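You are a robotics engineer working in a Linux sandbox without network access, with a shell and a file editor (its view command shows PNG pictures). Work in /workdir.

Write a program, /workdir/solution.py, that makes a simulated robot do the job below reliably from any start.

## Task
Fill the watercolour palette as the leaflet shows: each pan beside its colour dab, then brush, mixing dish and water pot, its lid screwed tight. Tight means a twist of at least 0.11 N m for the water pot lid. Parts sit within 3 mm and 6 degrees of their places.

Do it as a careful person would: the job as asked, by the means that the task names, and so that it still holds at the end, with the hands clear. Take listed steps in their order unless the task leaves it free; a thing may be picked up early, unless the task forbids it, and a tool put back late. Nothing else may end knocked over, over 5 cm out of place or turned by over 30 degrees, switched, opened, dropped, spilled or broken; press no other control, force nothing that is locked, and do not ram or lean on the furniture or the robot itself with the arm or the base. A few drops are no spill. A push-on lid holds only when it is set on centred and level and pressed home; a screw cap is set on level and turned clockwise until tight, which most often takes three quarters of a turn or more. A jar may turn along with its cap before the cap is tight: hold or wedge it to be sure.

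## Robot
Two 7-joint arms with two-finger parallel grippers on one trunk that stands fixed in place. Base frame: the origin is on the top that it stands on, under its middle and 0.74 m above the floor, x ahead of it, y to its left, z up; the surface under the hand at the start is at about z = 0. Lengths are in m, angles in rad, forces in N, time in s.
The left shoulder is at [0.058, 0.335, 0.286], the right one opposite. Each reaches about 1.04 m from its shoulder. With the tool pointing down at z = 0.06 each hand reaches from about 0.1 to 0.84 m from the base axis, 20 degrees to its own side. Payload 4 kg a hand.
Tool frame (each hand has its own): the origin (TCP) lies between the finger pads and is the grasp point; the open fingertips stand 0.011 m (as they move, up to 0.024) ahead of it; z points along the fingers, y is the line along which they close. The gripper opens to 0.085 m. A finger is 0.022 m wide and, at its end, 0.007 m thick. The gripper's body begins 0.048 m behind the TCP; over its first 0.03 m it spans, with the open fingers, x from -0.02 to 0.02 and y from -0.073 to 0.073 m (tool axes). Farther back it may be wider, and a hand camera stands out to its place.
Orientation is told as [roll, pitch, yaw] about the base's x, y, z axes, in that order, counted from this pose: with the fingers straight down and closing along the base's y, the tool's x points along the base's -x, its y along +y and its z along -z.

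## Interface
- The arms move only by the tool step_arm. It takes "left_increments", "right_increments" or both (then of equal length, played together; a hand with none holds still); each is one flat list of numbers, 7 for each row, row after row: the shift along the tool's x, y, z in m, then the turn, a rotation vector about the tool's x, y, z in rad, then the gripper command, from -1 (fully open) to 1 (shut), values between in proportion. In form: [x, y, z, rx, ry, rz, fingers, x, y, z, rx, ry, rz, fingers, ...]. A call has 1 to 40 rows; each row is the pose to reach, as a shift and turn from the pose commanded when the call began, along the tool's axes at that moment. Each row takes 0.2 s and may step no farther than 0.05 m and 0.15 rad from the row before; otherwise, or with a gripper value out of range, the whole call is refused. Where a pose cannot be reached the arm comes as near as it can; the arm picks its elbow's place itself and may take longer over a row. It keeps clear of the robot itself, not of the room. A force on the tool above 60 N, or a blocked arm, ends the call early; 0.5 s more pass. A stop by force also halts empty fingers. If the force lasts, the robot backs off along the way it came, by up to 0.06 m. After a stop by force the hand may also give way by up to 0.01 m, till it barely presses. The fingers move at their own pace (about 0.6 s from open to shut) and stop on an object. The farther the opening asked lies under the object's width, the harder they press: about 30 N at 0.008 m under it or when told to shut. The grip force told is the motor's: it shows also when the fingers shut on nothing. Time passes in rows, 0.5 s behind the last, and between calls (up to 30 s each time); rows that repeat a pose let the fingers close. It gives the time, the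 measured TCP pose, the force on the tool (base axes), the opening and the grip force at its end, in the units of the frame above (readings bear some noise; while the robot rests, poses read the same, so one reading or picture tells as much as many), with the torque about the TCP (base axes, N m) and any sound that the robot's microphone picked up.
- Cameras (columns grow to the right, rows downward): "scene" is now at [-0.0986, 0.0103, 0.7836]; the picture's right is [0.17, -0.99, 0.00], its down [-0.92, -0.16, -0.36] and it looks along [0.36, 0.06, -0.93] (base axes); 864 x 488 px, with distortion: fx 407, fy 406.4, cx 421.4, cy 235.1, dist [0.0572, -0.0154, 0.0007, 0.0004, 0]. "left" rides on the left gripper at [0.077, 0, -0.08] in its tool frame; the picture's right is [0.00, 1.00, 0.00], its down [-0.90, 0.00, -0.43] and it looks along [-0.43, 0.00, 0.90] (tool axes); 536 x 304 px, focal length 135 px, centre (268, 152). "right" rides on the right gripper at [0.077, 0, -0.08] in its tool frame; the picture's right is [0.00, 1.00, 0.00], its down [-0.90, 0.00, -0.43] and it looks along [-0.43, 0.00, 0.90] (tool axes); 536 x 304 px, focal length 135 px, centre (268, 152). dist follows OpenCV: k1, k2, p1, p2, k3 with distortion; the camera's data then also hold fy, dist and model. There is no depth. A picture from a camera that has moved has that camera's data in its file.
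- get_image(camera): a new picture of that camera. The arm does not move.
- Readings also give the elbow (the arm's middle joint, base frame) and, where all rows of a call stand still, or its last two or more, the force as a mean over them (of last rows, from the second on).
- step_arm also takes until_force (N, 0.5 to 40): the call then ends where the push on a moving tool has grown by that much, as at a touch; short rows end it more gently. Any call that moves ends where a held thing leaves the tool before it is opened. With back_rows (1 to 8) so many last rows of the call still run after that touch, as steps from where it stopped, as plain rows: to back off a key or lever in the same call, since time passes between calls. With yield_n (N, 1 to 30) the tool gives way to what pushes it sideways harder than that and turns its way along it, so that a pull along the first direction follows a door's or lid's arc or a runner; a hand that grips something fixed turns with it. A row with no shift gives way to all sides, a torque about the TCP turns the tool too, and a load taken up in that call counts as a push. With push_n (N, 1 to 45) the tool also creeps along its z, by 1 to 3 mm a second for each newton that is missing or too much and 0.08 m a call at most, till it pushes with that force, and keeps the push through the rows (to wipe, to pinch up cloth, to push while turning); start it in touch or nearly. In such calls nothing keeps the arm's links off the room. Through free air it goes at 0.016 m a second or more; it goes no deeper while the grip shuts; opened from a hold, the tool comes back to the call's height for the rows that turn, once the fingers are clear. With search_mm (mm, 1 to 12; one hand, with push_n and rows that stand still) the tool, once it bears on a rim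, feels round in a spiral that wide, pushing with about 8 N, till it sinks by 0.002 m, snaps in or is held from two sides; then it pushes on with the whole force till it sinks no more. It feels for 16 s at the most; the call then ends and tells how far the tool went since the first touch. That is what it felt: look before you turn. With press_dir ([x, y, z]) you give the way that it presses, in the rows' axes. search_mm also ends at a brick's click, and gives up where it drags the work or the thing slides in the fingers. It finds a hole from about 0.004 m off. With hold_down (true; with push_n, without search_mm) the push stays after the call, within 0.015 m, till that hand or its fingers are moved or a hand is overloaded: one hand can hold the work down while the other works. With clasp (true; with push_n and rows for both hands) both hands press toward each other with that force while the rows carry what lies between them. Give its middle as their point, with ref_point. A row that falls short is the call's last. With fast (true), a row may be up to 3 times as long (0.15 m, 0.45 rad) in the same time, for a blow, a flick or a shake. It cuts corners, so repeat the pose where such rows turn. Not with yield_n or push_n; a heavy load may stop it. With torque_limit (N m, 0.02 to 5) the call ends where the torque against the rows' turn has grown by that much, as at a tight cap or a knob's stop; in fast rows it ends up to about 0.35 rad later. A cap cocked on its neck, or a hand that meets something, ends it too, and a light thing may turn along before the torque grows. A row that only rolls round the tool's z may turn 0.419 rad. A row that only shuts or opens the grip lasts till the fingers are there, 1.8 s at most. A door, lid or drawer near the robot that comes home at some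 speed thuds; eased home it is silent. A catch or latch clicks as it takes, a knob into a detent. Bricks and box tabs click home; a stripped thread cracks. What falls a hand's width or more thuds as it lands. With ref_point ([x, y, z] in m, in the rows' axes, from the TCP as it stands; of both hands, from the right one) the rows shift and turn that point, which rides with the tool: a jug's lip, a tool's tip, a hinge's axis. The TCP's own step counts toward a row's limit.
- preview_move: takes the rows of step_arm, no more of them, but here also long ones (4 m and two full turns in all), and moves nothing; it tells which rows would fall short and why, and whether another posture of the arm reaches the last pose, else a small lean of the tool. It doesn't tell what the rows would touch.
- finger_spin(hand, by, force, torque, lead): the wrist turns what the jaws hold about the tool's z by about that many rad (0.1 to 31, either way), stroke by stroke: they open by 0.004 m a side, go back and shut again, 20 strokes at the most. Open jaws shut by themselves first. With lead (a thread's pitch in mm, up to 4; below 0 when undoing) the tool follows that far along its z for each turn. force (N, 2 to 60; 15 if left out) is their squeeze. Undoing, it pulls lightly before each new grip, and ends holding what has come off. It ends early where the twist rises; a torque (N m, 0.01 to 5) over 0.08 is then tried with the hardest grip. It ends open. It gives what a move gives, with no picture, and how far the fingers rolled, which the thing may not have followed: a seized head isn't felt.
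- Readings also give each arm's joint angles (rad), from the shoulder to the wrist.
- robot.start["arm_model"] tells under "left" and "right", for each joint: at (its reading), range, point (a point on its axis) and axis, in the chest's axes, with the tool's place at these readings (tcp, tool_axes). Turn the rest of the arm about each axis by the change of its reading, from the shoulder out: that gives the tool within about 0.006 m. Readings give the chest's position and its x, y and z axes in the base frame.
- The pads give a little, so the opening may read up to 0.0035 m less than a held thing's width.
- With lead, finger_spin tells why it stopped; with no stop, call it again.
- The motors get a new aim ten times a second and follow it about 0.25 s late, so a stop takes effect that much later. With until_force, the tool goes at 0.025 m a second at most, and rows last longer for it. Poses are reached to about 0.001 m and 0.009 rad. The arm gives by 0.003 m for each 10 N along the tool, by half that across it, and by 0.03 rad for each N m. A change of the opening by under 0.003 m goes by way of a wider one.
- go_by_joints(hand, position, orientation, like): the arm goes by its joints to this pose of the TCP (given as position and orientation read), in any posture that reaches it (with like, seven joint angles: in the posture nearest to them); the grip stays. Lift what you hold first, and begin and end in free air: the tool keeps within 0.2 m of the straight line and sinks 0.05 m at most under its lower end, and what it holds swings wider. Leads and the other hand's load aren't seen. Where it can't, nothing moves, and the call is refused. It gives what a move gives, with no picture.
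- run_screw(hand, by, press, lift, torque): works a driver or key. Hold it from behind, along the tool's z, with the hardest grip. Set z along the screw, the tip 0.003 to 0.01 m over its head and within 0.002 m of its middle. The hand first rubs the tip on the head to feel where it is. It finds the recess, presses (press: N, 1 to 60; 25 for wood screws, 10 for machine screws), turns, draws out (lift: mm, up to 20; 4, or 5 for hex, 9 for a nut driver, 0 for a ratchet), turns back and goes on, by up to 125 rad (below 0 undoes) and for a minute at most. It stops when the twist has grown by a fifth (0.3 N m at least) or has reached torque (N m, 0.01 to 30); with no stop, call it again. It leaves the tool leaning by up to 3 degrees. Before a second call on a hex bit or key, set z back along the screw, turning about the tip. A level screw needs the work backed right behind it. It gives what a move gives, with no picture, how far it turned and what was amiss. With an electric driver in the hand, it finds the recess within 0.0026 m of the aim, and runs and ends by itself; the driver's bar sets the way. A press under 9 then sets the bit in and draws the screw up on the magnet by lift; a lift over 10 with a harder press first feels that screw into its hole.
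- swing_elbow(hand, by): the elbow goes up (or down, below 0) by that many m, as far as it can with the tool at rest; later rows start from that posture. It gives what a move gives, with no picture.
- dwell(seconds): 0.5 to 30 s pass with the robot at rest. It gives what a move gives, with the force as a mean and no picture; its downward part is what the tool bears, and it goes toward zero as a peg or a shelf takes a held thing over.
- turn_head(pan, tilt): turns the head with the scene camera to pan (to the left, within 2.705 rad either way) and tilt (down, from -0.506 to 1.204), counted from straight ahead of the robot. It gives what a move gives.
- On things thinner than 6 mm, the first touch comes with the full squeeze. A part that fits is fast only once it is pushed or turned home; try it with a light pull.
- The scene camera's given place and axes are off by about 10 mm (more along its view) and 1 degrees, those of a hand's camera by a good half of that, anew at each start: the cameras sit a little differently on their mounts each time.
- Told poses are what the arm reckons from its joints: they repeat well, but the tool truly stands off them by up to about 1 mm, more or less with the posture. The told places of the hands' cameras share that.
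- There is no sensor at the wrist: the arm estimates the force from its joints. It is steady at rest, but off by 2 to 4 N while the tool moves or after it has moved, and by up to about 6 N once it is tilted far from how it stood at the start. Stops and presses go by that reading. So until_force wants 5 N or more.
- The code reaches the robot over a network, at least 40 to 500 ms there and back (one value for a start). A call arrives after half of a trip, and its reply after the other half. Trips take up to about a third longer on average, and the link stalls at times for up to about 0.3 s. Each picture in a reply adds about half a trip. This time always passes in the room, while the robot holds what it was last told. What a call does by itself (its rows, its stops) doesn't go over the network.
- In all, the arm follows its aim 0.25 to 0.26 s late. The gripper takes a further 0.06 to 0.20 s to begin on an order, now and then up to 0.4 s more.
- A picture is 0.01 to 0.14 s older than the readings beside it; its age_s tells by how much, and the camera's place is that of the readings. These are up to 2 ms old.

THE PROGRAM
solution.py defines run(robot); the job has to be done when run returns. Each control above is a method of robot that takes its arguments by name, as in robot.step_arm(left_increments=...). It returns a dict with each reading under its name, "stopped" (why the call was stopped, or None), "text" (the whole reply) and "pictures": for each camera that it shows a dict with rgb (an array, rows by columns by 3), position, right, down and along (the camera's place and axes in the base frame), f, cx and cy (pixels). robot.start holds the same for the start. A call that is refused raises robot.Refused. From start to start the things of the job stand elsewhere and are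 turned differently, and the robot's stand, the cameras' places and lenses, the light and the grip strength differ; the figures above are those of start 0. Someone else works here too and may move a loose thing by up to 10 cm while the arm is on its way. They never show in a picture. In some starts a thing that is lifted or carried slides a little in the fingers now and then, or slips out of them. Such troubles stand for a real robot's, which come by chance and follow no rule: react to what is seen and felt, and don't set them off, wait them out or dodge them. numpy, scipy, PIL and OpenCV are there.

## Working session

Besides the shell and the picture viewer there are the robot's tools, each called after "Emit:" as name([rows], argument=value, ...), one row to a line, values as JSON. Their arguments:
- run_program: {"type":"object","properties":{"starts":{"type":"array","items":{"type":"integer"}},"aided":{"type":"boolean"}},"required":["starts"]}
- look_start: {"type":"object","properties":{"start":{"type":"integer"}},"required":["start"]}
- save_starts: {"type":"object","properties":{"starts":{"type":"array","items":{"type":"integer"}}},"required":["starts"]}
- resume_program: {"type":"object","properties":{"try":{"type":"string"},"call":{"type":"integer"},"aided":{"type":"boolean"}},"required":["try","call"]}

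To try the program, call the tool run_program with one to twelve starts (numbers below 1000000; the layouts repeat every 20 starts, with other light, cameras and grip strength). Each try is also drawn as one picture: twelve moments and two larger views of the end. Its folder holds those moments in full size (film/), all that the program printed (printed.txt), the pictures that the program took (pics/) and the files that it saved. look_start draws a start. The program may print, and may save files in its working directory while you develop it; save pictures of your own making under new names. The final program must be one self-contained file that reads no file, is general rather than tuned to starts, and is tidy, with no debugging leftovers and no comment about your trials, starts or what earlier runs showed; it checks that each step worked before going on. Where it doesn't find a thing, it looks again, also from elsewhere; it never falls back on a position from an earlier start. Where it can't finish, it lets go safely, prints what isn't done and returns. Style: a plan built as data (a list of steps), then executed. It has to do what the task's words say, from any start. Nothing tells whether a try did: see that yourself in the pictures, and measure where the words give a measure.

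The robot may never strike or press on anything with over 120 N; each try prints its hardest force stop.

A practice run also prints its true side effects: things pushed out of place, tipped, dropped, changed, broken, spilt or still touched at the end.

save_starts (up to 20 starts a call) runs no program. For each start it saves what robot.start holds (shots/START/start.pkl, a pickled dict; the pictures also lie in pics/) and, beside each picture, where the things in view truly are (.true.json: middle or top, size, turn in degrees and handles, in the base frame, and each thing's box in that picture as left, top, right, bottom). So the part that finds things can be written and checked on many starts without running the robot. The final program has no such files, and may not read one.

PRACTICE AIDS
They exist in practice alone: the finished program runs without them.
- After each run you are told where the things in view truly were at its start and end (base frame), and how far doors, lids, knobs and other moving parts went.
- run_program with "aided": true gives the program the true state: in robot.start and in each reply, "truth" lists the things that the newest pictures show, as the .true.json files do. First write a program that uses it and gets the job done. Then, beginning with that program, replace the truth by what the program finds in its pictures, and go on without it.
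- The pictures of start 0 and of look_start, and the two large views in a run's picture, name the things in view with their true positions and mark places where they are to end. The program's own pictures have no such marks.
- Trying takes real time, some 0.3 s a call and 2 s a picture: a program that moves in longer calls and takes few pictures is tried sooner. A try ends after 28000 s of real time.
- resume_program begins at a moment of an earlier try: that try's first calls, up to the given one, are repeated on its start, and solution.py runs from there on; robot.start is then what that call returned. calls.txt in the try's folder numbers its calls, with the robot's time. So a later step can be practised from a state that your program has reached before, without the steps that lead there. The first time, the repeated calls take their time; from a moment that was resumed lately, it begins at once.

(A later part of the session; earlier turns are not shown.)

```bash
cd /workdir && cat dev/p3*.py dev/p4*.py
```

```text
# ---------------------------------------------------------------- pictures

CAMERA_IN_TOOL = frame((0.077, 0, -0.0803), (0, -0.4451, 0)) @ flat(0, 0, 0, np.pi / 2)


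def fingertip(gap):
    """How far the fingertips stand ahead of the TCP at this opening."""
    return np.sqrt(0.057 ** 2 - (gap / 2 - 0.0055) ** 2) - 0.0326


@dataclass
class Camera:
    """What has been learnt about a camera: its mounting error and its colours."""
    mount: np.ndarray = field(default_factory=frame)
    white: np.ndarray = field(default_factory=lambda: np.full(3, 210.0))
    colours: dict = field(default_factory=lambda: {k: np.array(c) for k, c in COLOURS.items()})


class View:
    """One picture with the geometry of the camera that took it."""

    def __init__(self, picture, camera, tool=None, gap=None):
        self.camera, self.rgb = camera, np.asarray(picture["rgb"], np.float32)
        axes = np.array([picture[k] for k in ("right", "down", "along")]).T
        self.told = frame(picture["position"], Rotation.from_matrix(axes).as_matrix())
        self.focal = np.array([picture["f"], picture.get("fy", picture["f"])])
        self.centre = np.array([picture["cx"], picture["cy"]]) - 0.5
        self.dist = np.asarray(picture.get("dist", np.zeros(5)), float)
        self.clear = np.ones(self.rgb.shape[:2], np.uint8)
        self.blobs = None
        if tool is not None:
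            self.told = blend(self.told, tool @ CAMERA_IN_TOOL, 0.5)
            self.tool = self.told @ inverse(CAMERA_IN_TOOL)
            self.mask_fingers(gap)

    @property
    def pose(self):
        return self.told @ self.camera.mount

    def mask_fingers(self, gap):
        tip = fingertip(gap)
        for side in (-1, 1):
            pad = lattice([-0.012, 0.012], side * (gap / 2 + np.array([0, 0.009])), [tip + 0.001, -0.02])
            link = np.r_[lattice([-0.016, 0.016], side * (gap / 2 + np.array([0.004, 0.018])), [tip - 0.018]),
                         lattice([-0.021, 0.021], [side * 0.01, side * 0.08], [-0.048])]
            for piece in (pad, link):
                hull = cv2.convexHull(np.round(self.project(apply(self.tool, piece))).astype(np.int32))
                cv2.fillConvexPoly(self.clear, hull, 0)

    def project(self, points, pose=None):
        seen = apply(inverse(self.pose if pose is None else pose), points)
        xy = np.clip(seen[..., :2] / np.maximum(seen[..., 2:], 1e-3), -50, 50)
        if self.dist.any():
            k1, k2, p1, p2, k3 = self.dist
            r2 = np.minimum((xy ** 2).sum(-1, keepdims=True), 2.0)
            skew = np.array([p2, p1])
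            xy = xy * (1 + r2 * (k1 + r2 * (k2 + r2 * k3)) + 2 * (xy @ skew)[..., None]) + r2 * skew
        return xy * self.focal + self.centre

    def on_level(self, pixels, z):
        """Where the rays through these pixels meet the level z."""
        xy = (np.asarray(pixels, float).reshape(-1, 2) - self.centre) / self.focal
        if self.dist.any():
            xy = cv2.undistortPoints(xy[:, None], np.eye(3), self.dist)[:, 0]
        pose = self.pose
        rays = np.c_[xy, np.ones(len(xy))] @ pose[:3, :3].T
        return pose[:3, 3] + rays * (z - pose[2, 3]) / np.minimum(rays[:, 2:], -1e-3)

    def shows(self, pixels):
        return pick(self.clear, pixels, cv2.INTER_NEAREST) > 0

    def colour_at(self, pixels):
        return pick(self.rgb, pixels) / self.camera.white


def pick(image, pixels, method=cv2.INTER_LINEAR):
    """The image's values at a list or a grid of pixels."""
    grid = np.asarray(pixels, np.float32)
    values = cv2.remap(image, grid.reshape(-1, grid.shape[-2], 2), None, method)
    return values.reshape(grid.shape[:-1] + image.shape[2:])


def tone(colour):
    """Colour as hue and saturation, with a lesser weight on the brightness."""
    total = np.sum(colour, -1, keepdims=True) + 0.15
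    return np.concatenate([(np.asarray(colour) + 0.05) / total, 0.13 * np.log(total)], -1)


def tone_gap(a, b):
    return np.linalg.norm(tone(a) - tone(b), axis=-1)


# ---------------------------------------------------------------- the palette

def spot_palette(view, near=(0.35, 0.0), reach=0.45):
    """Rough pose of the palette: where the pattern of dabs fits best."""
    step = 0.002
    span = np.arange(-reach - 0.09, reach + 0.09, step)
    grid = lattice(near[0] + span, near[1] + span, DABS[:1, 2]).reshape(len(span), len(span), 3)
    pixels = view.project(grid)
    top = view.colour_at(pixels).astype(np.float32)
    white = cv2.blur(cv2.dilate(top, np.ones((9, 9))), (5, 5))
    tones, shown = tone(top / np.maximum(white, 0.2)), view.shows(pixels)
    likeness = [shown * np.exp(-((tones - tone(c)) ** 2).sum(-1) / (0.6 * tone_gap(c, np.ones(3))) ** 2)
                for c in PAINTS.values()]
    rim = 43
    size = len(span) - 2 * rim
    best, pose = 3.0, None
    for yaw in np.radians(np.arange(-180, 180, 2)):
        offsets = np.round(apply(flat(0, 0, 0, yaw), DABS)[:, :2] / step).astype(int) + rim
        score = sum(image[i:i + size, j:j + size] for image, (i, j) in zip(likeness, offsets))
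        _, peak, _, (j, i) = cv2.minMaxLoc(cv2.blur(score, (3, 3)))
        if peak > best:
            best, pose = peak, flat(*grid[i + rim, j + rim, :2], 0, yaw)
    return pose


def trace_dab(view, palette, middle):
    """Pixel of the middle, colour and surrounding white of the dab near this point, or None."""
    spokes = ring(1, 0, 40) * (0.005, 0.0085, 0)
    radii = np.linspace(0, 1.7, 52)
    each = np.arange(len(spokes))
    for _ in range(4):
        pixels = view.project(apply(palette, middle + spokes[:, None] * radii[:, None]))
        if not view.shows(pixels[:, :42]).all():
            return None
        colours = view.colour_at(pixels)
        colour = np.median(colours[:, :14], (0, 1))
        change = np.linalg.norm(colours - colour, axis=-1)
        level = max(0.5 * np.median(change[:, 38:45]), 0.04)
        edge = np.argmax(change > level, 1)
        inner, outer = change[each, edge - 1], change[each, edge]
        radius = radii[edge - 1] + radii[1] * np.clip((level - inner) / (outer - inner + 1e-9), 0, 1)
        moments = cv2.moments((spokes[:, :2] * radius[:, None] * 1000).astype(np.float32))
        if moments["m00"] < 20:
            return None
        middle = middle + np.array([moments["m10"], moments["m01"], 0]) / moments["m00"] / 1000
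    if (edge > 0).all() and 100 < moments["m00"] < 175:
        return view.project(apply(palette, middle)), colour, np.median(colours[:, 40:46], (0, 1))
    return None


def trace_dabs(view, palette):
    """The dabs that show whole and in their own colours: {index: (pixel, colour, white)}."""
    found = {}
    for index, name in enumerate(PAINTS):
        dab = trace_dab(view, palette, DABS[index])
        if dab and tone_gap(dab[1] / dab[2], view.camera.colours[name]) < 0.16:
            found[index] = dab
    return found


def dab_errors(view, dabs, palette, camera_pose=None):
    pixels = np.array([dab[0] for dab in dabs.values()])
    return (view.project(apply(palette, DABS[list(dabs)]), camera_pose) - pixels).ravel()


def fit_palette(view, palette):
    """The palette's pose, refined on the dabs in one view; None if they are not there."""
    dabs = trace_dabs(view, palette)
    if len(dabs) < 2:
        return None
    for stiffness in (200, 10):
        fit = least_squares(lambda x: np.r_[dab_errors(view, dabs, palette @ flat(*x[:2], 0, x[2])), stiffness * x[2]],
                            np.zeros(3), loss="soft_l1", f_scale=0.2, x_scale=(1, 1, 10))
        if np.median(abs(fit.fun)) < 0.3 and (len(dabs) > 3 or abs(fit.x).max() < 0.002):
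            return palette @ flat(*fit.x[:2], 0, fit.x[2])
    return None


def fit_mount(sightings, palette, palette_known=False):
    """A camera's mount and the palette's pose from (view, dabs) pairs, and the worst view's misfit."""
    slack = 1e-5 if palette_known else 1.0
    scale = np.array([0.008] * 3 + [0.015] * 3 + [slack] * 3)

    def poses(x):
        x = x * scale
        return frame(x[:3], x[3:6]), palette @ flat(x[6], x[7], 0, x[8])

    def errors(x):
        mount, pose = poses(x)
        return np.concatenate([dab_errors(v, dabs, pose, v.told @ mount) for v, dabs in sightings] + [0.3 * x])

    fit = least_squares(errors, least_squares(errors, np.zeros(9), x_scale="jac").x,
                        loss="soft_l1", f_scale=0.4, x_scale="jac")
    mount, pose = poses(fit.x)
    return mount, pose, max(np.median(abs(dab_errors(v, dabs, pose, v.told @ mount))) for v, dabs in sightings)


def fit_camera(camera, sightings, palette, palette_known=False):
    """Learn a camera's mount and colours from (view, dabs) pairs; gives the palette's pose."""
    camera.mount, pose, _ = fit_mount(sightings, palette, palette_known)
    for index, name in enumerate(PAINTS):
        seen = [dabs[index][1] / dabs[index][2] for _, dabs in sightings if index in dabs]
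        if seen:
            camera.colours[name] = np.median(seen, 0)
    camera.white = camera.white * np.median([dab[2] for _, dabs in sightings for dab in dabs.values()], 0)
    return pose


# ---------------------------------------------------------------- finding parts

COMPASS = ring(1, 0, 24)[:, :2]
WORKSPACE = np.array([(-0.12, -0.75), (0.75, 0.75)])


@dataclass(eq=False)
class Blob:
    middle: np.ndarray
    extent: np.ndarray
    colour: np.ndarray
    flaw: float


@dataclass(eq=False)
class Guess:
    """A possible pose of a part; the lower the cost, the likelier it is."""
    name: str
    pose: np.ndarray
    cost: float


def centred(extent):
    """Middle of a convex shape, from its extents along COMPASS, and the extents about that middle."""
    middle = extent @ COMPASS * 2 / len(COMPASS)
    return middle, extent - middle @ COMPASS.T


def find_blobs(view):
    """Compact patches in the workspace that stand out in brightness or in hue."""
    if view.blobs is not None:
        return view.blobs
    colour = (view.rgb / view.camera.white).astype(np.float32)
    soft = cv2.GaussianBlur(colour, (0, 0), 0.5)
    red, green, blue = np.moveaxis(soft / (soft.sum(-1, keepdims=True) + 0.25), -1, 0)
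    slope = np.sqrt(sum((cv2.Sobel(colour, cv2.CV_32F, *way) ** 2).sum(-1) for way in ((1, 0), (0, 1)))) / 8
    finder = cv2.MSER_create(delta=3, min_area=18, max_area=7000, max_variation=0.7, min_diversity=0.15)
    blobs = {}
    for channel in (210 * np.sqrt(soft.mean(-1)), 100 + 290 * (red - blue),
                    110 + 300 * (red - green), 100 + 360 * (green - blue)):
        for region, box in zip(*finder.detectRegions(np.clip(channel, 0, 255).astype(np.uint8))):
            hull = cv2.convexHull(region)[:, 0]
            filled = len(region) / (cv2.contourArea(hull) + cv2.arcLength(hull, True) / 2 + 1)
            key = (*(box // 2), round(filled * 6))
            if key in blobs or view.clear[region[:, 1], region[:, 0]].mean() < 0.85:
                continue
            middle, extent = centred((hull @ COMPASS.T).max(0) + 0.4)
            place = view.on_level(middle, 0.015)[0, :2]
            if filled > 0.35 and (place > WORKSPACE[0]).all() and (place < WORKSPACE[1]).all():
                crisp = np.median(slope[hull[:, 1], hull[:, 0]])
                depth = (extent - (region - middle) @ COMPASS.T).min(1)
                core = region[depth >= min(2.0, np.median(depth))]
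                blobs[key] = Blob(middle, extent, np.median(colour[core[:, 1], core[:, 0]], 0),
                                  2.5 * max(0, 0.92 - filled) + 0.04 / (crisp + 0.005))
    view.blobs = list(blobs.values())
    return view.blobs


def find_rims(view, bounds):
    """Bright rings of the size of the dish's rim, as blobs."""
    step, margin, height = 0.001, 26, 0.019
    xs, ys = (np.arange(low - 0.03, high + 0.03, step) for low, high in bounds.T)
    grid = lattice(xs, ys, [height]).reshape(len(xs), len(ys), 3)
    top = pick(view.rgb.mean(-1), view.project(grid)) / np.float32(view.camera.white.mean())

    def shifted(offset):
        i, j = np.round(offset / step).astype(int) + margin
        return top[i:i + len(xs) - 2 * margin, j:j + len(ys) - 2 * margin]

    score = sum(np.clip(shifted(0.0205 * way) - np.maximum(shifted(0.0175 * way) - 0.02, shifted(0.0238 * way)),
                        -0.02, 0.07) for way in COMPASS) / (0.07 * len(COMPASS))
    rims = []
    for _ in range(3):
        _, peak, _, (j, i) = cv2.minMaxLoc(score)
        cv2.circle(score, (j, i), 15, 0, -1)
        centre = grid[i + margin, j + margin]
        if peak > 0.35:
            extent = (view.project(centre + ring(0.022, 0)) @ COMPASS.T).max(0)
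            colour = np.median(view.colour_at(view.project(centre + ring(0.0205, 0))), 0)
            rims.append(Blob(*centred(extent), colour, 5 * max(0, 0.8 - peak)))
    return rims


def guess_poses(view, name, ground, near=None, within=0.05):
    """Poses of a part that would explain some blob, the likeliest first; ground(point) is a height."""
    kind, guesses = KINDS[name], []
    blobs = find_blobs(view)
    if kind is DISH:
        blobs = blobs + find_rims(view, WORKSPACE if near is None else near[:2] + [[-within], [within]])
    if near is not None and blobs:
        places = view.on_level([blob.middle for blob in blobs], near[2])
        blobs = [b for b, place in zip(blobs, places) if np.linalg.norm(place - near) < within]
    for face in kind.faces if blobs else []:
        gaps = tone_gap(np.array([blob.colour for blob in blobs]), view.camera.colours[face.colour or name])
        shapes = face.outlines[0] @ face.turns.transpose(0, 2, 1)
        heights = -(kind.corners @ face.turns[:, 2].T).min(0)
        for blob, gap in zip(blobs, gaps):
            if gap > 0.17:
                continue
            level = ground(view.on_level(blob.middle, 0.02)[0])
            point = view.on_level(blob.middle, level + heights[0] + shapes[0, :, 2].mean())[0]
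            scale = (view.project(point + np.eye(3) * 0.001) - view.project(point)) / 0.001
            offsets, extents = centred((shapes @ (scale @ COMPASS.T)).max(1))
            misfit = np.sqrt(((extents - blob.extent) ** 2).mean(1)) / (0.35 + 0.05 * blob.extent.mean())
            for rest, some in zip(face.rests, np.split(np.arange(len(misfit)), len(face.rests))):
                k = some[misfit[some].argmin()]
                if misfit[k] < 3.5:
                    place = view.on_level(blob.middle - offsets[k], level + heights[k])[0]
                    cost = gap / 0.045 + misfit[k] + blob.flaw + min(1.5, 1.5 * np.linalg.norm(rest))
                    guesses.append(Guess(name, frame(place, face.turns[k]), cost))
    kept = []
    for guess in sorted(guesses, key=lambda g: g.cost):
        if not any(apart(guess.pose, k.pose) < 0.008 and np.allclose(guess.pose[2, :3], k.pose[2, :3]) for k in kept):
            kept.append(guess)
            if len(kept) == 30:
                break
    return kept


def outline_points(view, shape, pose):
    """Points (in the part's frame) along a shape's outline in a view, and their outward normals."""
    pixels = view.project(apply(pose, shape))
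    order = cv2.convexHull(pixels.astype(np.float32), returnPoints=False)[:, 0]
    onward = np.roll(order, -1)
    sides = pixels[onward] - pixels[order]
    ends = np.r_[0, np.cumsum(np.linalg.norm(sides, axis=1) + 1e-6)]
    count = int(np.clip(ends[-1] / 1.6, 24, 200))
    along = np.interp((np.arange(count) + 0.5) * ends[-1] / count, ends, np.arange(len(ends)))
    side, share = along.astype(int), (along % 1)[:, None]
    return shape[order[side]] * (1 - share) + shape[onward[side]] * share, unit(sides[side, ::-1] * (1, -1))


def find_edges(view, name, face, pose, search, shades):
    """Match a part's outline to the edges in a view: points, normals, edge pixels and weights."""
    points, normals = map(np.concatenate, zip(*(outline_points(view, s, pose) for s in face.outlines)))
    pixels = view.project(apply(pose, points))
    step = 0.25
    across = np.arange(-search - 4, search + 4.01, step)
    rays = pixels[:, None] + normals[:, None] * across[:, None]
    colours = view.colour_at(rays)
    slope = np.linalg.norm(np.roll(colours, -2, 1) - np.roll(colours, 2, 1), axis=-1)
    slope[:, :5] = slope[:, -5:] = 0
    unlike = tone(colours)[:, :, None] - tone(np.outer(shades, view.camera.colours[face.colour or name]))
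    own = 1 / (1 + (unlike ** 2 @ (1, 1, 1, 0.5)).min(-1) / face.tolerance ** 2)
    inside, outside = np.roll(own, 5, 1), np.roll(own, -4, 1)
    strength = np.sqrt(slope) * inside ** 2 * np.clip(1 + inside - outside, 0.3, 2)
    each = np.arange(len(points))
    shifts = lattice(*[np.arange(-search, search + 0.01, 0.5)] * 2, [0])[:, :2]
    shifts = shifts[np.linalg.norm(shifts, axis=1) <= search]
    columns = np.round((shifts @ normals.T - across[0]) / step).astype(int)
    expected = across[columns[strength[each, columns].sum(1).argmax()]]
    peaks = (slope >= np.roll(slope, 1, 1)) & (slope > np.roll(slope, -1, 1))
    score = strength * peaks * np.exp(-((across - expected[:, None]) / 1.8) ** 2)
    best = np.clip(score.argmax(1), 5, len(across) - 6)
    window = best[:, None] + np.arange(-3, 4)
    crest = np.maximum(slope[each[:, None], window] - 0.5 * slope[each, best, None], 1e-9)
    found = pixels + normals * ((crest * across[window]).sum(1) / crest.sum(1))[:, None]
    weights = np.clip(slope[each, best] / 0.04 - 0.5, 0, 1) * np.clip(inside[each, best] * 4 - 0.6, 0, 1)
    return points, normals, found, weights


def fit_part(views, name, pose, spread, search, held=False):
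    """Fit a part's pose to its outline in the views; gives it and the least share that matched.

    spread: how far the pose may be off, as three shifts and three turns in the base's axes,
    or in the tool's for a part that is held, and so lies in the fingers' shadow.
    """
    face = KINDS[name].face(pose)
    anchor = frame(pose[:3, 3], views[0].tool[:3, :3] if held else np.eye(3))
    local = inverse(anchor) @ pose
    x = np.zeros(7)

    def posed(x):
        return anchor @ frame(x[:3] * spread[:3], x[3:6] * spread[3:]) @ local

    def misses(x):
        now = posed(x)
        return [((view.project(apply(now, points)) - found) * normals).sum(1) + 0.1 * x[6]
                for view, (points, normals, found, _) in zip(views, edges)]

    def errors(x):
        return np.concatenate([m * e[3] * s for m, e, s in zip(misses(x), edges, shown)])

    for reach, scale in ((search, 1.0), (1, 0.6), (0, 0.4), (0, 0.3), (0, 0.3)):
        edges = [find_edges(view, name, face, posed(x), reach, (1, 0.45, 0.2) if held else (1,)) for view in views]
        shown = [view.shows(e[2]) | held for view, e in zip(views, edges)]
        for _ in range(3):
            error = errors(x)
            slopes = np.array([(errors(x + d) - error) / 0.01 for d in np.eye(7) * 0.01])
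            weighted = slopes / (1 + (error / max(scale, 1.5 * np.median(abs(error)))) ** 2) * 2
            x = x - np.linalg.solve(weighted @ slopes.T + np.eye(7), weighted @ error + x)
    matched = [((abs(m) < 0.7) * e[3] * s).sum() / max(s.sum(), 0.7 * len(s))
               for m, e, s in zip(misses(x), edges, shown)]
    return posed(x), min(matched) - 0.5 * max(0, abs(0.1 * x[6]) - 0.5)


def spread(level, height, tilt, yaw):
    return np.array([level, level, height, tilt, tilt, yaw]) + 1e-6


def facing(view, pose, normal):
    return pose[:3, :3] @ normal @ unit(view.pose[:3, 3] - pose[:3, 3])


def top_colour(view, pan):
    points = apply(pan, lattice(np.linspace(-0.01, 0.01, 7), np.linspace(-0.005, 0.005, 4), [0.0062]))
    return np.median(view.colour_at(view.project(points)), 0)


def paint_in(views, pan):
    """The name of the paint in an upright pan."""
    return min(PAINTS, key=lambda name: sum(tone_gap(top_colour(v, pan), v.camera.colours[name]) for v in views))


def paint_side(views, pan):
    """The pose of a pan that stands on an edge, turned so that its top is where the paint shows."""
    def whiteness(pose):
        view = max(views, key=lambda view: facing(view, pose, UP))
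        colour = top_colour(view, pose) + 0.01
        return colour.min() ** 2 / colour.max() if facing(view, pose, UP) > 0.25 else 0.085

    return min(pan, pan @ frame(turn=np.pi * np.array(PAN.face(pan).normal)), key=whiteness)


def in_sight(view, name, pose):
    return view.shows(view.project(apply(pose, KINDS[name].face(pose).outlines[0]))).mean() > 0.7


def levelled(pose):
    """The pose turned so that its steepest axis is plumb."""
    steepest = abs(pose[2, :3]).argmax()
    across = np.cross(pose[:3, steepest] * np.sign(pose[2, steepest]), UP)
    turn = frame(turn=unit(across) * np.arcsin(np.linalg.norm(across)))
    return frame(pose[:3, 3], (turn @ pose)[:3, :3])


def measure_part(views, known, ground):
    """A part's pose from close views of where it is thought to be; None if it is not there."""
    name, kind = known.name, KINDS[known.name]

    def guesses():
        yield known
        yield from sorted((g for view in views for g in guess_poses(view, name, ground, known.pose[:3, 3])[:4]),
                          key=lambda g: g.cost)

    best = None
    for guess in guesses():
        pose, matched = fit_part(views, name, guess.pose, spread(0.005, 0.006, 0.15, 0.2), 5)
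        if matched < 0.85:
            pose, matched = fit_part(views, name, pose, spread(0.005, 0.006, 0.2, 0.2), 2)
        face = kind.face(pose)
        cost = 1 - matched + 0.15 * bool(face.colour)
        if (face is kind.face(guess.pose) and cost < (best.cost - 0.02 if best else 0.5)
                and -0.004 < kind.bottom(levelled(pose)) - ground(pose[:3, 3]) < 0.05
                and (face.normal is None or all(facing(view, pose, face.normal) > 0.15 for view in views))):
            best = Guess(name, pose, cost)
            if cost < 0.15:
                break
    return best


def settle(views, guess, ground):
    """Lay a measured part level, and on the ground, where the views leave room for that."""
    name, kind = guess.name, KINDS[guess.name]
    lean = np.arccos(min(1, abs(guess.pose[2, :3]).max())) * kind.half.max()
    pose, matched = fit_part(views, name, levelled(guess.pose), spread(0.003, 0.003, 0, 0.1), 1)
    sunk = ground(pose[:3, 3]) - kind.bottom(pose)
    if lean > (0.0026 if 1 - matched < guess.cost + 0.06 or abs(sunk) < 0.001 else 0.0016):
        return guess
    if abs(sunk) < 0.003:
        pose, _ = fit_part(views, name, raised(pose, sunk), spread(0.003, 0, 0, 0.1), 1)
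    return Guess(name, pose, guess.cost)
```

```bash
cd /workdir && cat dev/p5*.py dev/p6*.py dev/p7*.py
```

```text
# ---------------------------------------------------------------- the surroundings

def best_flat_pose(score, low, high, steps):
    """The (x, y, yaw) between two bounds that scores best, searched from coarse to fine."""
    low, high, steps = map(np.array, (low, high, steps))
    for _ in range(3):
        xs, ys, yaws = (np.arange(a, b + 1e-9, step) for a, b, step in zip(low, high, steps))
        shifts = lattice(xs, ys, [0])
        scores = np.array([score(lambda points: apply(flat(0, 0, 0, yaw), points) + shifts[:, None])
                           for yaw in yaws])
        k, i = np.unravel_index(scores.argmax(), scores.shape)
        best = np.r_[shifts[i, :2], yaws[k]]
        low, high, steps = best - 1.5 * steps, best + 1.5 * steps, steps / 3
    return flat(best[0], best[1], 0, best[2]), scores.max()


def along_sides(corners, count):
    shares = (np.arange(count)[:, None, None] + 0.5) / count
    return (corners * (1 - shares) + np.roll(corners, -1, 0) * shares).reshape(-1, 3)


def find_leaflet(view, palette):
    """The leaflet: a leaning sheet with a bright margin round a lot of print."""
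    light = np.log(view.rgb.min(-1) + 10)
    print_ = cv2.blur(np.minimum(abs(cv2.Laplacian(cv2.blur(light, (2, 2)), cv2.CV_32F)), 0.3), (7, 7))
    middle = LEAFLET.mean(0)
    margin, beyond = (apply(LEAFLET_LEAN, along_sides(LEAFLET + np.sign(LEAFLET - middle) * d, 10))
                      for d in (-0.005, 0.007))
    sheet = apply(LEAFLET_LEAN, lattice([0], np.linspace(-0.18, 0.18, 7), np.linspace(0.03, 0.27, 5)))

    def score(placed):
        step = pick(light, view.project(placed(margin))) - pick(light, view.project(placed(beyond)))
        return np.clip(step, -0.2, 0.3).mean(1) + pick(print_, view.project(placed(sheet))).mean(1)

    x, y = palette[:2, 3]
    pose, quality = best_flat_pose(score, (x + 0.07, y - 0.35, -0.4), (x + 0.36, y + 0.35, 0.4), (0.007, 0.01, 0.04))
    return pose if quality > 0.17 else None


def find_boards(view):
    """The poses of the wooden boards."""
    colour = cv2.GaussianBlur(view.rgb, (0, 0), 0.6) / view.camera.white.astype(np.float32)
    warmth = (colour[..., 0] - colour[..., 2]) / (colour[..., 0] + 0.05)
    table = lattice(np.linspace(0.05, 0.45, 30), np.linspace(-0.45, 0.45, 60), [0])
    warmth -= np.percentile(pick(warmth, view.project(table)), 30)
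    wood = np.clip((warmth - 0.05) / 0.1, 0, 1) * (warmth < 0.6) * view.clear
    wood = (wood - 0.4 * view.clear).astype(np.float32)
    inner, outer = (np.concatenate([along_sides(BOARD + np.sign(BOARD) * (d, d, 0) * way, 9) for d in (0.003, 0.012)])
                    for way in (-1, 1))
    inner = np.r_[inner, lattice(*[np.linspace(-0.08, 0.08, 5)] * 2, [BOARD_TOP])]
    boards = []

    def score(placed):
        return pick(wood, view.project(placed(inner))).mean(1) - 0.7 * pick(wood, view.project(placed(outer))).mean(1)

    for _ in range(2):
        pose, quality = best_flat_pose(score, (0.15, -0.6, -0.5), (0.55, 0.6, 0.5), (0.015, 0.015, 0.1))
        if quality > 0.4:
            boards.append(pose)
            cv2.fillConvexPoly(wood, view.project(apply(pose, BOARD)).astype(np.int32), -0.4)
    return boards


def find_clutter(view):
    """Places covered by large, strongly coloured things such as cloths."""
    colour = cv2.blur(view.rgb, (3, 3)) / view.camera.white
    vivid = (colour.min(-1) < 0.42 * colour.max(-1)).astype(np.uint8) * view.clear
    vivid = cv2.morphologyEx(cv2.morphologyEx(vivid, cv2.MORPH_CLOSE, np.ones((3, 3))),
                             cv2.MORPH_OPEN, cv2.getStructuringElement(cv2.MORPH_ELLIPSE, (23, 23)))
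    grid = lattice(*(np.arange(low, high, 0.025) for low, high in WORKSPACE.T), [0])
    bodies = grid[:, None] + np.r_[ring(0.02, 0.005, 8), ring(0.012, 0.04, 8)]
    return grid[pick(vivid, view.project(bodies), cv2.INTER_NEAREST).all(1)]


@dataclass
class Solid:
    """A box or an upright cylinder; berth is the room that one would like to leave round it."""
    pose: np.ndarray
    half: tuple
    round: bool = False
    berth: float = 0.0


class Room:
    """A set of solids to keep clear of."""

    def __init__(self, solids):
        self.into = np.array([inverse(s.pose) for s in solids])
        self.half = np.array([s.half for s in solids])
        self.round = np.array([s.round for s in solids])
        self.berth = np.array([s.berth for s in solids])

    def distances(self, points, which=slice(None)):
        """Distance from each solid to each point, below zero inside."""
        into, half, round_ = self.into[which], self.half[which], self.round[which]
        local = abs(points @ into[:, :3, :3].transpose(0, 2, 1) + into[:, None, :3, 3])
        local[round_, :, 0] = np.hypot(local[round_, :, 0], local[round_, :, 1])
        local[round_, :, 1] = 0
        beyond = local - half[:, None]
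        return np.linalg.norm(np.maximum(beyond, 0), axis=-1) + np.minimum(beyond.max(-1), 0)

    def gaps(self, points):
        """Least distance from each solid to a cluster of points; exact where it is small."""
        middle = points.mean(0, keepdims=True)
        gaps = self.distances(middle)[:, 0] - np.linalg.norm(points - middle, axis=1).max()
        close = gaps < 0.03
        gaps[close] = self.distances(points, close).min(1)
        return gaps

    def hand_gaps(self, tool, opening, closing_to=None):
        """Least distance from each solid to a hand, with an allowance for all but its fingertips."""
        tips, *rest = hand_points(round(opening, 4), round(closing_to or opening, 4))
        return np.min([self.gaps(apply(tool, tips))] + [self.gaps(apply(tool, p)) - 0.004 for p in rest], 0)

    def crowding(self, gaps):
        return np.maximum(1 - gaps / (self.berth + 1e-6), 0).max()

    def hides(self, eye, point, ahead=0.02):
        line = np.linspace(point + unit(eye - point) * ahead, eye + unit(point - eye) * 0.03, 60)
        return self.distances(line).min() < 0


@functools.lru_cache(None)
def hand_points(opening, closing_to):
    """Points on a hand's surface in the tool's frame: fingertips, linkage, camera and wrist."""
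    tip, half = fingertip(opening), opening / 2

    def paired(xs, ys, zs):
        return lattice(xs, np.r_[ys, np.negative(ys)], zs)

    across = np.linspace(-0.011, 0.011, 5)
    tips = np.r_[paired(across, [half, half + 0.007], tip - np.array([0, 0.005, 0.011, 0.018])),
                 paired(across, [closing_to / 2 + 0.001, closing_to / 2 + 0.005], [fingertip(closing_to)])]
    links = np.r_[paired([-0.011, 0, 0.011], [half + 0.004, half + 0.012], [tip - 0.026, tip - 0.036]),
                  paired([-0.018, 0, 0.018], [half + 0.01, half + 0.026], [tip - 0.048]),
                  paired([-0.02, 0.02], [0.01, 0.035, min(half + 0.05, 0.073)], [-0.048, -0.063, -0.078])]
    camera = np.r_[lattice([0.055, 0.075, 0.095], [-0.022, 0, 0.022], [-0.073, -0.11]),
                   lattice([0.085], [-0.05, 0, 0.05], [-0.15, -0.19])]
    wrist = np.concatenate([ring(0.045, z, 10) for z in np.arange(-0.085, -0.36, -0.035)])
    return tips, links, camera, wrist


def rod(start, end, radius):
    axis = unit(end - start)
    side = unit(np.cross(axis, (0.8, 0.6, 0.01)))
    pose = frame((start + end) / 2, np.c_[side, np.cross(axis, side), axis])
    return Solid(pose, (radius, radius, np.linalg.norm(end - start) / 2 + radius / 2), True, 0.02)


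def palette_solids(palette):
    def block(x, y, half_x, half_y, top, **more):
        return Solid(palette @ flat(x, y, 0), (half_x, half_y, top), **more)

    return [block(0, -0.037, 0.069, 0.114, FLOOR + 0.001),
            *(block(x, 0, 0.018, 0.071, FLOOR + 0.0043) for x in (-ROW, ROW)),
            *(block(0, y, 0.007, 0.004, FLOOR + 0.0145, berth=0.004) for y in (0.026, -0.0325)),
            block(ROW, SEATS_Y, 0.0225, 0.0225, FLOOR + 0.011),
            block(-ROW, SEATS_Y, 0.0265, 0.0265, FLOOR + 0.0058, round=True)]


def board_solids(board):
    return [Solid(board, (0.122, 0.127, BOARD_TOP + 0.001)),
            *(Solid(board @ flat(0, y, 0), (0.122, 0.0045, 0.0104)) for y in (-0.123, 0.123))]


def leaflet_solids(leaflet):
    """The sheet, and the stand and wall behind it."""
    return [Solid(leaflet @ LEAFLET_LEAN @ frame((0.02, 0, 0.15)), (0.025, 0.216, 0.155), berth=0.02),
            Solid(leaflet @ frame((0.16, 0, 0)), (0.04, 0.21, 0.2), berth=0.02),
            Solid(leaflet @ frame((0.36, 0, 0)), (0.1, 1.0, 1.0), berth=0.03)]


def part_solids(name, pose):
    if name == "pot":
        return [Solid(pose @ frame((0, 0, -0.003)), (0.018, 0.018, 0.015), berth=0.006),
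                Solid(pose, (0.014, 0.014, 0.018), True)]
    return [Solid(pose, KINDS[name].half, KINDS[name].round, 0.006)]


# ---------------------------------------------------------------- the arms

DOWN = frame(turn=np.diag([-1.0, 1.0, -1.0]))
UPPER_ARM, FOREARM, HAND = 0.4208, 0.3143, 0.3095
FULL_OPENING = 0.085
TOUCH = 6.5
TRAVEL_HEIGHT = 0.08


class Setback(Exception):
    """An attempt did not go as planned."""


class Arm:
    def __init__(self, robot, name, side):
        self.robot, self.name, self.side = robot, name, side
        self.shoulder = np.array([0.06, 0.33 * side, 0.286])
        self.home = flat(0.22, 0.62 * side, 0.27, np.radians(150) * side) @ DOWN
        self.camera = Camera()
        self.opening = FULL_OPENING
        self.spoilt = []
        self.read(robot.start)
        self.aim = self.pose

    def read(self, reply):
        turn = Rotation.from_euler("xyz", reply[self.name + "_orientation"]).as_matrix()
        self.pose = frame(reply[self.name + "_position"], turn) @ DOWN
        self.gap = reply[self.name + "_finger_gap"]
        self.elbow = np.array(reply[self.name + "_elbow"])
        self.joints = np.array(reply[self.name + "_joint angles"])

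    def solids(self, whole):
        """The arm's column, and if asked its moving links too."""
        chain = [self.shoulder * (1, 1, 0), self.shoulder]
        if whole:
            chain += [self.elbow, *apply(self.pose, [(0, 0, -HAND), (0.02, 0, -0.01)])]
        return [rod(a, b, radius) for a, b, radius in zip(chain, chain[1:], (0.05, 0.065, 0.06, 0.08))]

    def to_wrist(self, pose):
        return pose[:3, 3] - HAND * pose[:3, 2] - self.shoulder

    def bearing(self, pose):
        x, y, _ = self.to_wrist(pose)
        return np.arctan2(y, x)

    def twist(self, pose):
        """The hand's turn from the middle of the last joint's range."""
        return wrap(yaw_of(pose @ DOWN) - self.bearing(pose) - np.pi)

    def present_twist(self):
        by_joint = -self.side * self.joints[6]
        return by_joint + wrap(self.twist(self.aim) - by_joint)

    def strain(self, pose):
        """How awkward a tool pose is for this arm; infinite where it is out of reach."""
        wrist = self.to_wrist(pose)
        reach, twist = np.linalg.norm(wrist), abs(self.twist(pose))
        if not (0.256 < np.hypot(*wrist[:2]) and reach < 0.715 and twist < 2.45 and abs(self.bearing(pose)) < 2.3):
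            return np.inf
        slope = np.arcsin(wrist[2] / reach) - np.arccos(
            (reach ** 2 + FOREARM ** 2 - UPPER_ARM ** 2) / (2 * reach * FOREARM))
        forearm = np.r_[unit(wrist[:2]) * np.cos(slope), np.sin(slope)]
        if forearm @ pose[:3, 2] < np.cos(1.9):
            return np.inf
        failures = sum(steps_between(pose, other, 0.015) < 1.5 for other in self.spoilt)
        return 10 * max(0, 0.3 - reach, reach - 0.62) + 0.6 * max(0, twist - 1.6) + 0.7 * failures

    def effort(self, start, goal):
        """A measure of the way between two poses."""
        return (np.linalg.norm(goal[:3, 3] - start[:3, 3]) + 0.2 * abs(self.twist(goal) - self.twist(start))
                + 0.2 * np.linalg.norm(goal[:3, 2] - start[:3, 2]))

    def swing(self, start, goal, stride):
        """Poses from start to goal that keep the wrist off the shoulder and off its stop."""
        ends = []
        for pose, twist in ((start, self.present_twist()), (goal, self.twist(goal))):
            lean = turn_of(pose @ DOWN @ flat(0, 0, 0, -yaw_of(pose @ DOWN)))
            ends.append(np.r_[pose[:3, 3], lean, twist])
        least = min(0.29, *(np.hypot(*self.to_wrist(pose)[:2]) for pose in (start, goal)))
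        poses = []
        for state in np.linspace(*ends, 160)[1:]:
            pose = frame(state[:3], state[3:6])
            out = self.to_wrist(pose @ DOWN)[:2]
            pose[:2, 3] += unit(out) * max(0, least - np.hypot(*out))
            poses.append(pose @ flat(0, 0, 0, state[6] + np.pi + self.bearing(pose @ DOWN)) @ DOWN)
        lengths = np.cumsum([steps_between(a, b, stride) for a, b in zip([start] + poses, poses)])
        marks = np.linspace(0, lengths[-1], int(lengths[-1] * 1.15) + 2)[1:-1]
        return [poses[i] for i in np.searchsorted(lengths, marks)] + [goal]

    def rows(self, poses, stride):
        rows, last = [], self.aim
        for pose in poses:
            count = max(1, int(np.ceil(steps_between(last, pose, stride))))
            for share in np.arange(1, count + 1) / count:
                step = inverse(self.aim) @ blend(last, pose, share)
                rows.append([*step[:3, 3], *turn_of(step), 1 - 2 * self.opening / FULL_OPENING])
            last = pose
        return rows

    def follow(self, poses, stride=0.045, **options):
        """Move through the poses; gives why the move was stopped, or None."""
        poses = list(poses)
        while poses:
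            count = min(len(poses), 18)
            while count > 1 and len(self.rows(poses[:count], stride)) > 20:
                count -= 1
            batch, poses = poses[:count], poses[count:]
            numbers = [float(x) for row in self.rows(batch, stride) for x in row]
            reply = self.robot.step_arm(**{self.name + "_increments": numbers}, **options)
            self.read(reply)
            if reply["stopped"] or steps_between(self.pose, batch[-1], 0.008) > 0.5:
                self.aim = self.pose
                return reply["stopped"] or "the hand fell short"
            self.aim = blend(batch[-1], self.pose, 0.3)
        return None

    def move(self, *poses, stride=0.045):
        stopped = self.follow(poses, stride)
        if stopped:
            raise Setback(stopped)

    def feel(self, pose):
        """Move gently to a pose or to the first touch; tells whether something was touched."""
        return bool(self.follow([pose], until_force=TOUCH))

    def set_opening(self, opening):
        self.opening = float(np.clip(opening, 0, FULL_OPENING))
        self.follow([self.aim] * 3)

    def travel(self, goal, room, opening=None, load=None):
        """Go up, across and down to a pose, as low as is clear; load: points of a held part."""
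        stride = 0.04 if load is None else 0.03
        for height in TRAVEL_HEIGHT + np.array([0, 0.012, 0.025, 0.04, 0.07, 0.1, 0.15, 0.2, 0.26]):
            start, end = (raised(pose, max(0, height - pose[2, 3])) for pose in (self.aim, goal))
            across = self.swing(start, end, stride)
            gaps = [min(room.hand_gaps(pose, max(self.gap, opening or 0)).min(),
                        1 if load is None else room.gaps(apply(pose, load)).min()) for pose in [start] + across]
            if min(gaps) >= 0.012 or (min(gaps) >= 0.7 * min(gaps[0], gaps[-1]) > 0.002 and height > 0.11):
                break
        if start[2, 3] > self.aim[2, 3] + 0.015 and opening is not None:
            self.move(start, stride=stride)
        if opening is not None:
            self.opening = opening
        self.move(start, *across, end, goal, goal)

    def look(self):
        picture = self.robot.get_image(camera=self.name)["pictures"][self.name]
        return View(picture, self.camera, self.pose, self.gap)

    def spin(self, by, **options):
        """Turn what lies between the fingers; gives how far they rolled and why they stopped."""
        reply = self.robot.finger_spin(hand=self.name, by=by, **options)
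        self.read(reply)
        self.aim, self.opening = self.pose, min(self.gap, FULL_OPENING)
        return abs(reply["fingers rolled"]), reply["stopped"] or ""


def steps_between(a, b, stride):
    """How many rows it takes from one pose to another."""
    turn = np.arccos(np.clip((np.sum(a[:3, :3] * b[:3, :3]) - 1) / 2, -1, 1))
    return max(np.linalg.norm(b[:3, 3] - a[:3, 3]) / stride, turn / 0.135)


# ---------------------------------------------------------------- choosing grips and views

STEEPEST = np.cos(np.radians(63))
PICK_PLAYS = (0.014, 0.009, 0.005)
RELEASE_PLAYS = (0.006, 0.0035)
LOOK_OPENING = 0.05

# Places in the tool's frame that its camera sees past the fingers.
IN_SIGHT = np.array([(0.02, 0, 0), (0.11, 0, 0), (0.05, 0.07, 0), (0.05, -0.07, 0), (0.09, 0.06, 0), (0.09, -0.06, 0)])
CLOSE = np.concatenate([IN_SIGHT + UP * z for z in (0.06, 0.08, 0.11, 0.16)])
FAR = np.concatenate([IN_SIGHT + UP * z for z in (0.14, 0.2)])


@dataclass(eq=False)
class Grip:
    """The tool's pose in a part's frame."""
    tool: np.ndarray
    width: float
    cost: float


@dataclass(eq=False)
class Stance:
    """A tool pose at which a part is taken or left, with the fingers' opening there."""
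    tool: np.ndarray
    opening: float
    cost: float


@dataclass(eq=False)
class Transfer:
    arm: Arm
    grip: Grip
    pick: Stance
    place: Stance
    cost: float
    final: bool


@functools.lru_cache(None)
def grips_of(kind):
    """All ways to grip a kind of part, the surest first."""
    patch = lattice(np.linspace(-1, 1, 13) * kind.patch[0], [0], np.linspace(-1, 1, 17) * kind.patch[1])
    grips = []
    for yaw in np.radians(range(0, 360 // kind.symmetry, 90)):
        side = flat(*kind.grip_at, yaw)
        width = 2 * abs(side[:3, 1] @ kind.half)
        for pitch, shift, depth in itertools.product(np.radians(range(-165, 181, 15)), np.arange(-3, 4) * 0.003,
                                                     0.004 - 0.0015 * np.arange(8)):
            tips = frame(turn=(0, pitch, 0)) @ DOWN @ frame((shift, 0, depth))
            x, _, z = apply(inverse(tips), patch).T
            covered = (abs(x) < 0.0111) & (z < 0)
            if width < 0.05 and covered.mean() > 0.2:
                cost = (1.5 * (1 - covered.mean()) + 1.2 * abs(pitch)
                        + 60 * abs(patch[covered, 0].mean()) + 20 * abs(shift))
                grips.append(Grip(side @ tips @ frame((0, 0, -fingertip(width))), width, cost))
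    return sorted(grips, key=lambda grip: grip.cost)


def drawn_back(tool, by):
    """The tool moved up between the planes of its fingers."""
    return frame(by * unit(UP - tool[2, 1] * tool[:3, 1])) @ tool


def best_stance(arm, room, tools, width, plays, start, limit=np.inf):
    """The easiest of these tool poses that is clear and costs less than the limit, or None."""
    tools = [tool for tool in tools if -tool[2, 2] > STEEPEST]
    costs = [arm.strain(tool) + 1.5 * (1 + tool[2, 2]) + 0.6 * np.tanh(arm.effort(start, tool)) for tool in tools]
    best = None
    for index in np.argsort(costs):
        tool = tools[index]
        for rank, play in enumerate(plays):
            cost = costs[index] + 0.35 * rank
            if cost >= limit:
                break
            gaps = room.hand_gaps(tool, width + play, width)
            cost += 0.7 * room.crowding(gaps)
            if gaps.min() > 0 and cost < limit and all(
                    room.hand_gaps(drawn_back(tool, by), width + play).min() > 0 for by in (0.015, 0.05)):
                best, limit = Stance(tool, width + play, cost), cost
    return best


def plan_transfer(rooms, grips, poses, goals, final):
    """The best way to take a part from one of its equal poses to one of the goals, or None."""
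    best, limit = None, np.inf
    for grip in grips:
        picks, places = (np.array(some) @ grip.tool for some in (poses, goals))
        if max(picks[:, 2, 2].min(), places[:, 2, 2].min()) > -STEEPEST:
            continue
        for arm, room in rooms.items():
            pick = best_stance(arm, room, picks, grip.width, PICK_PLAYS, arm.aim, limit - grip.cost)
            place = pick and best_stance(arm, room, places, grip.width, RELEASE_PLAYS, pick.tool,
                                         limit - grip.cost - pick.cost)
            if place:
                limit = grip.cost + pick.cost + place.cost
                best = Transfer(arm, grip, pick, place, limit, final)
        if grip.cost > limit or (best and grip.cost > best.grip.cost + 1):
            break
    return best


def eye_of(tool):
    return apply(tool, CAMERA_IN_TOOL[:3, 3])


def vantage(arm, room, point, offsets, wish):
    """A tool pose that has the point in sight at one of the offsets; wish(tool, ray) adds to its cost."""
    leans = [(0, 0, 0), *ring(0.35, 0, 4), *ring(0.75, 0, 4)]
    options = []
    for yaw, lean in itertools.product(yaw_of(arm.aim @ DOWN) + np.radians(range(0, 360, 30)), leans):
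        turned = flat(*point, yaw) @ frame(turn=lean) @ DOWN
        for offset in offsets:
            tool = frame(apply(turned, np.negative(offset)), turned[:3, :3])
            sight = eye_of(tool) - point
            if 0.6 < unit(sight)[2] < 0.975:
                cost = arm.strain(tool) + 0.6 * np.linalg.norm(lean) + 8 * np.linalg.norm(sight)
                if cost < np.inf:
                    options.append((cost + arm.effort(arm.aim, tool) + wish(tool, unit(sight)), tool))
    for _, tool in sorted(options, key=lambda option: option[0]):
        gaps = room.hand_gaps(tool, LOOK_OPENING)
        if gaps.min() > 0.015 and not room.crowding(gaps) and not room.hides(eye_of(tool), point, 0.03):
            return tool
    raise Setback("there is no room to look from")
```

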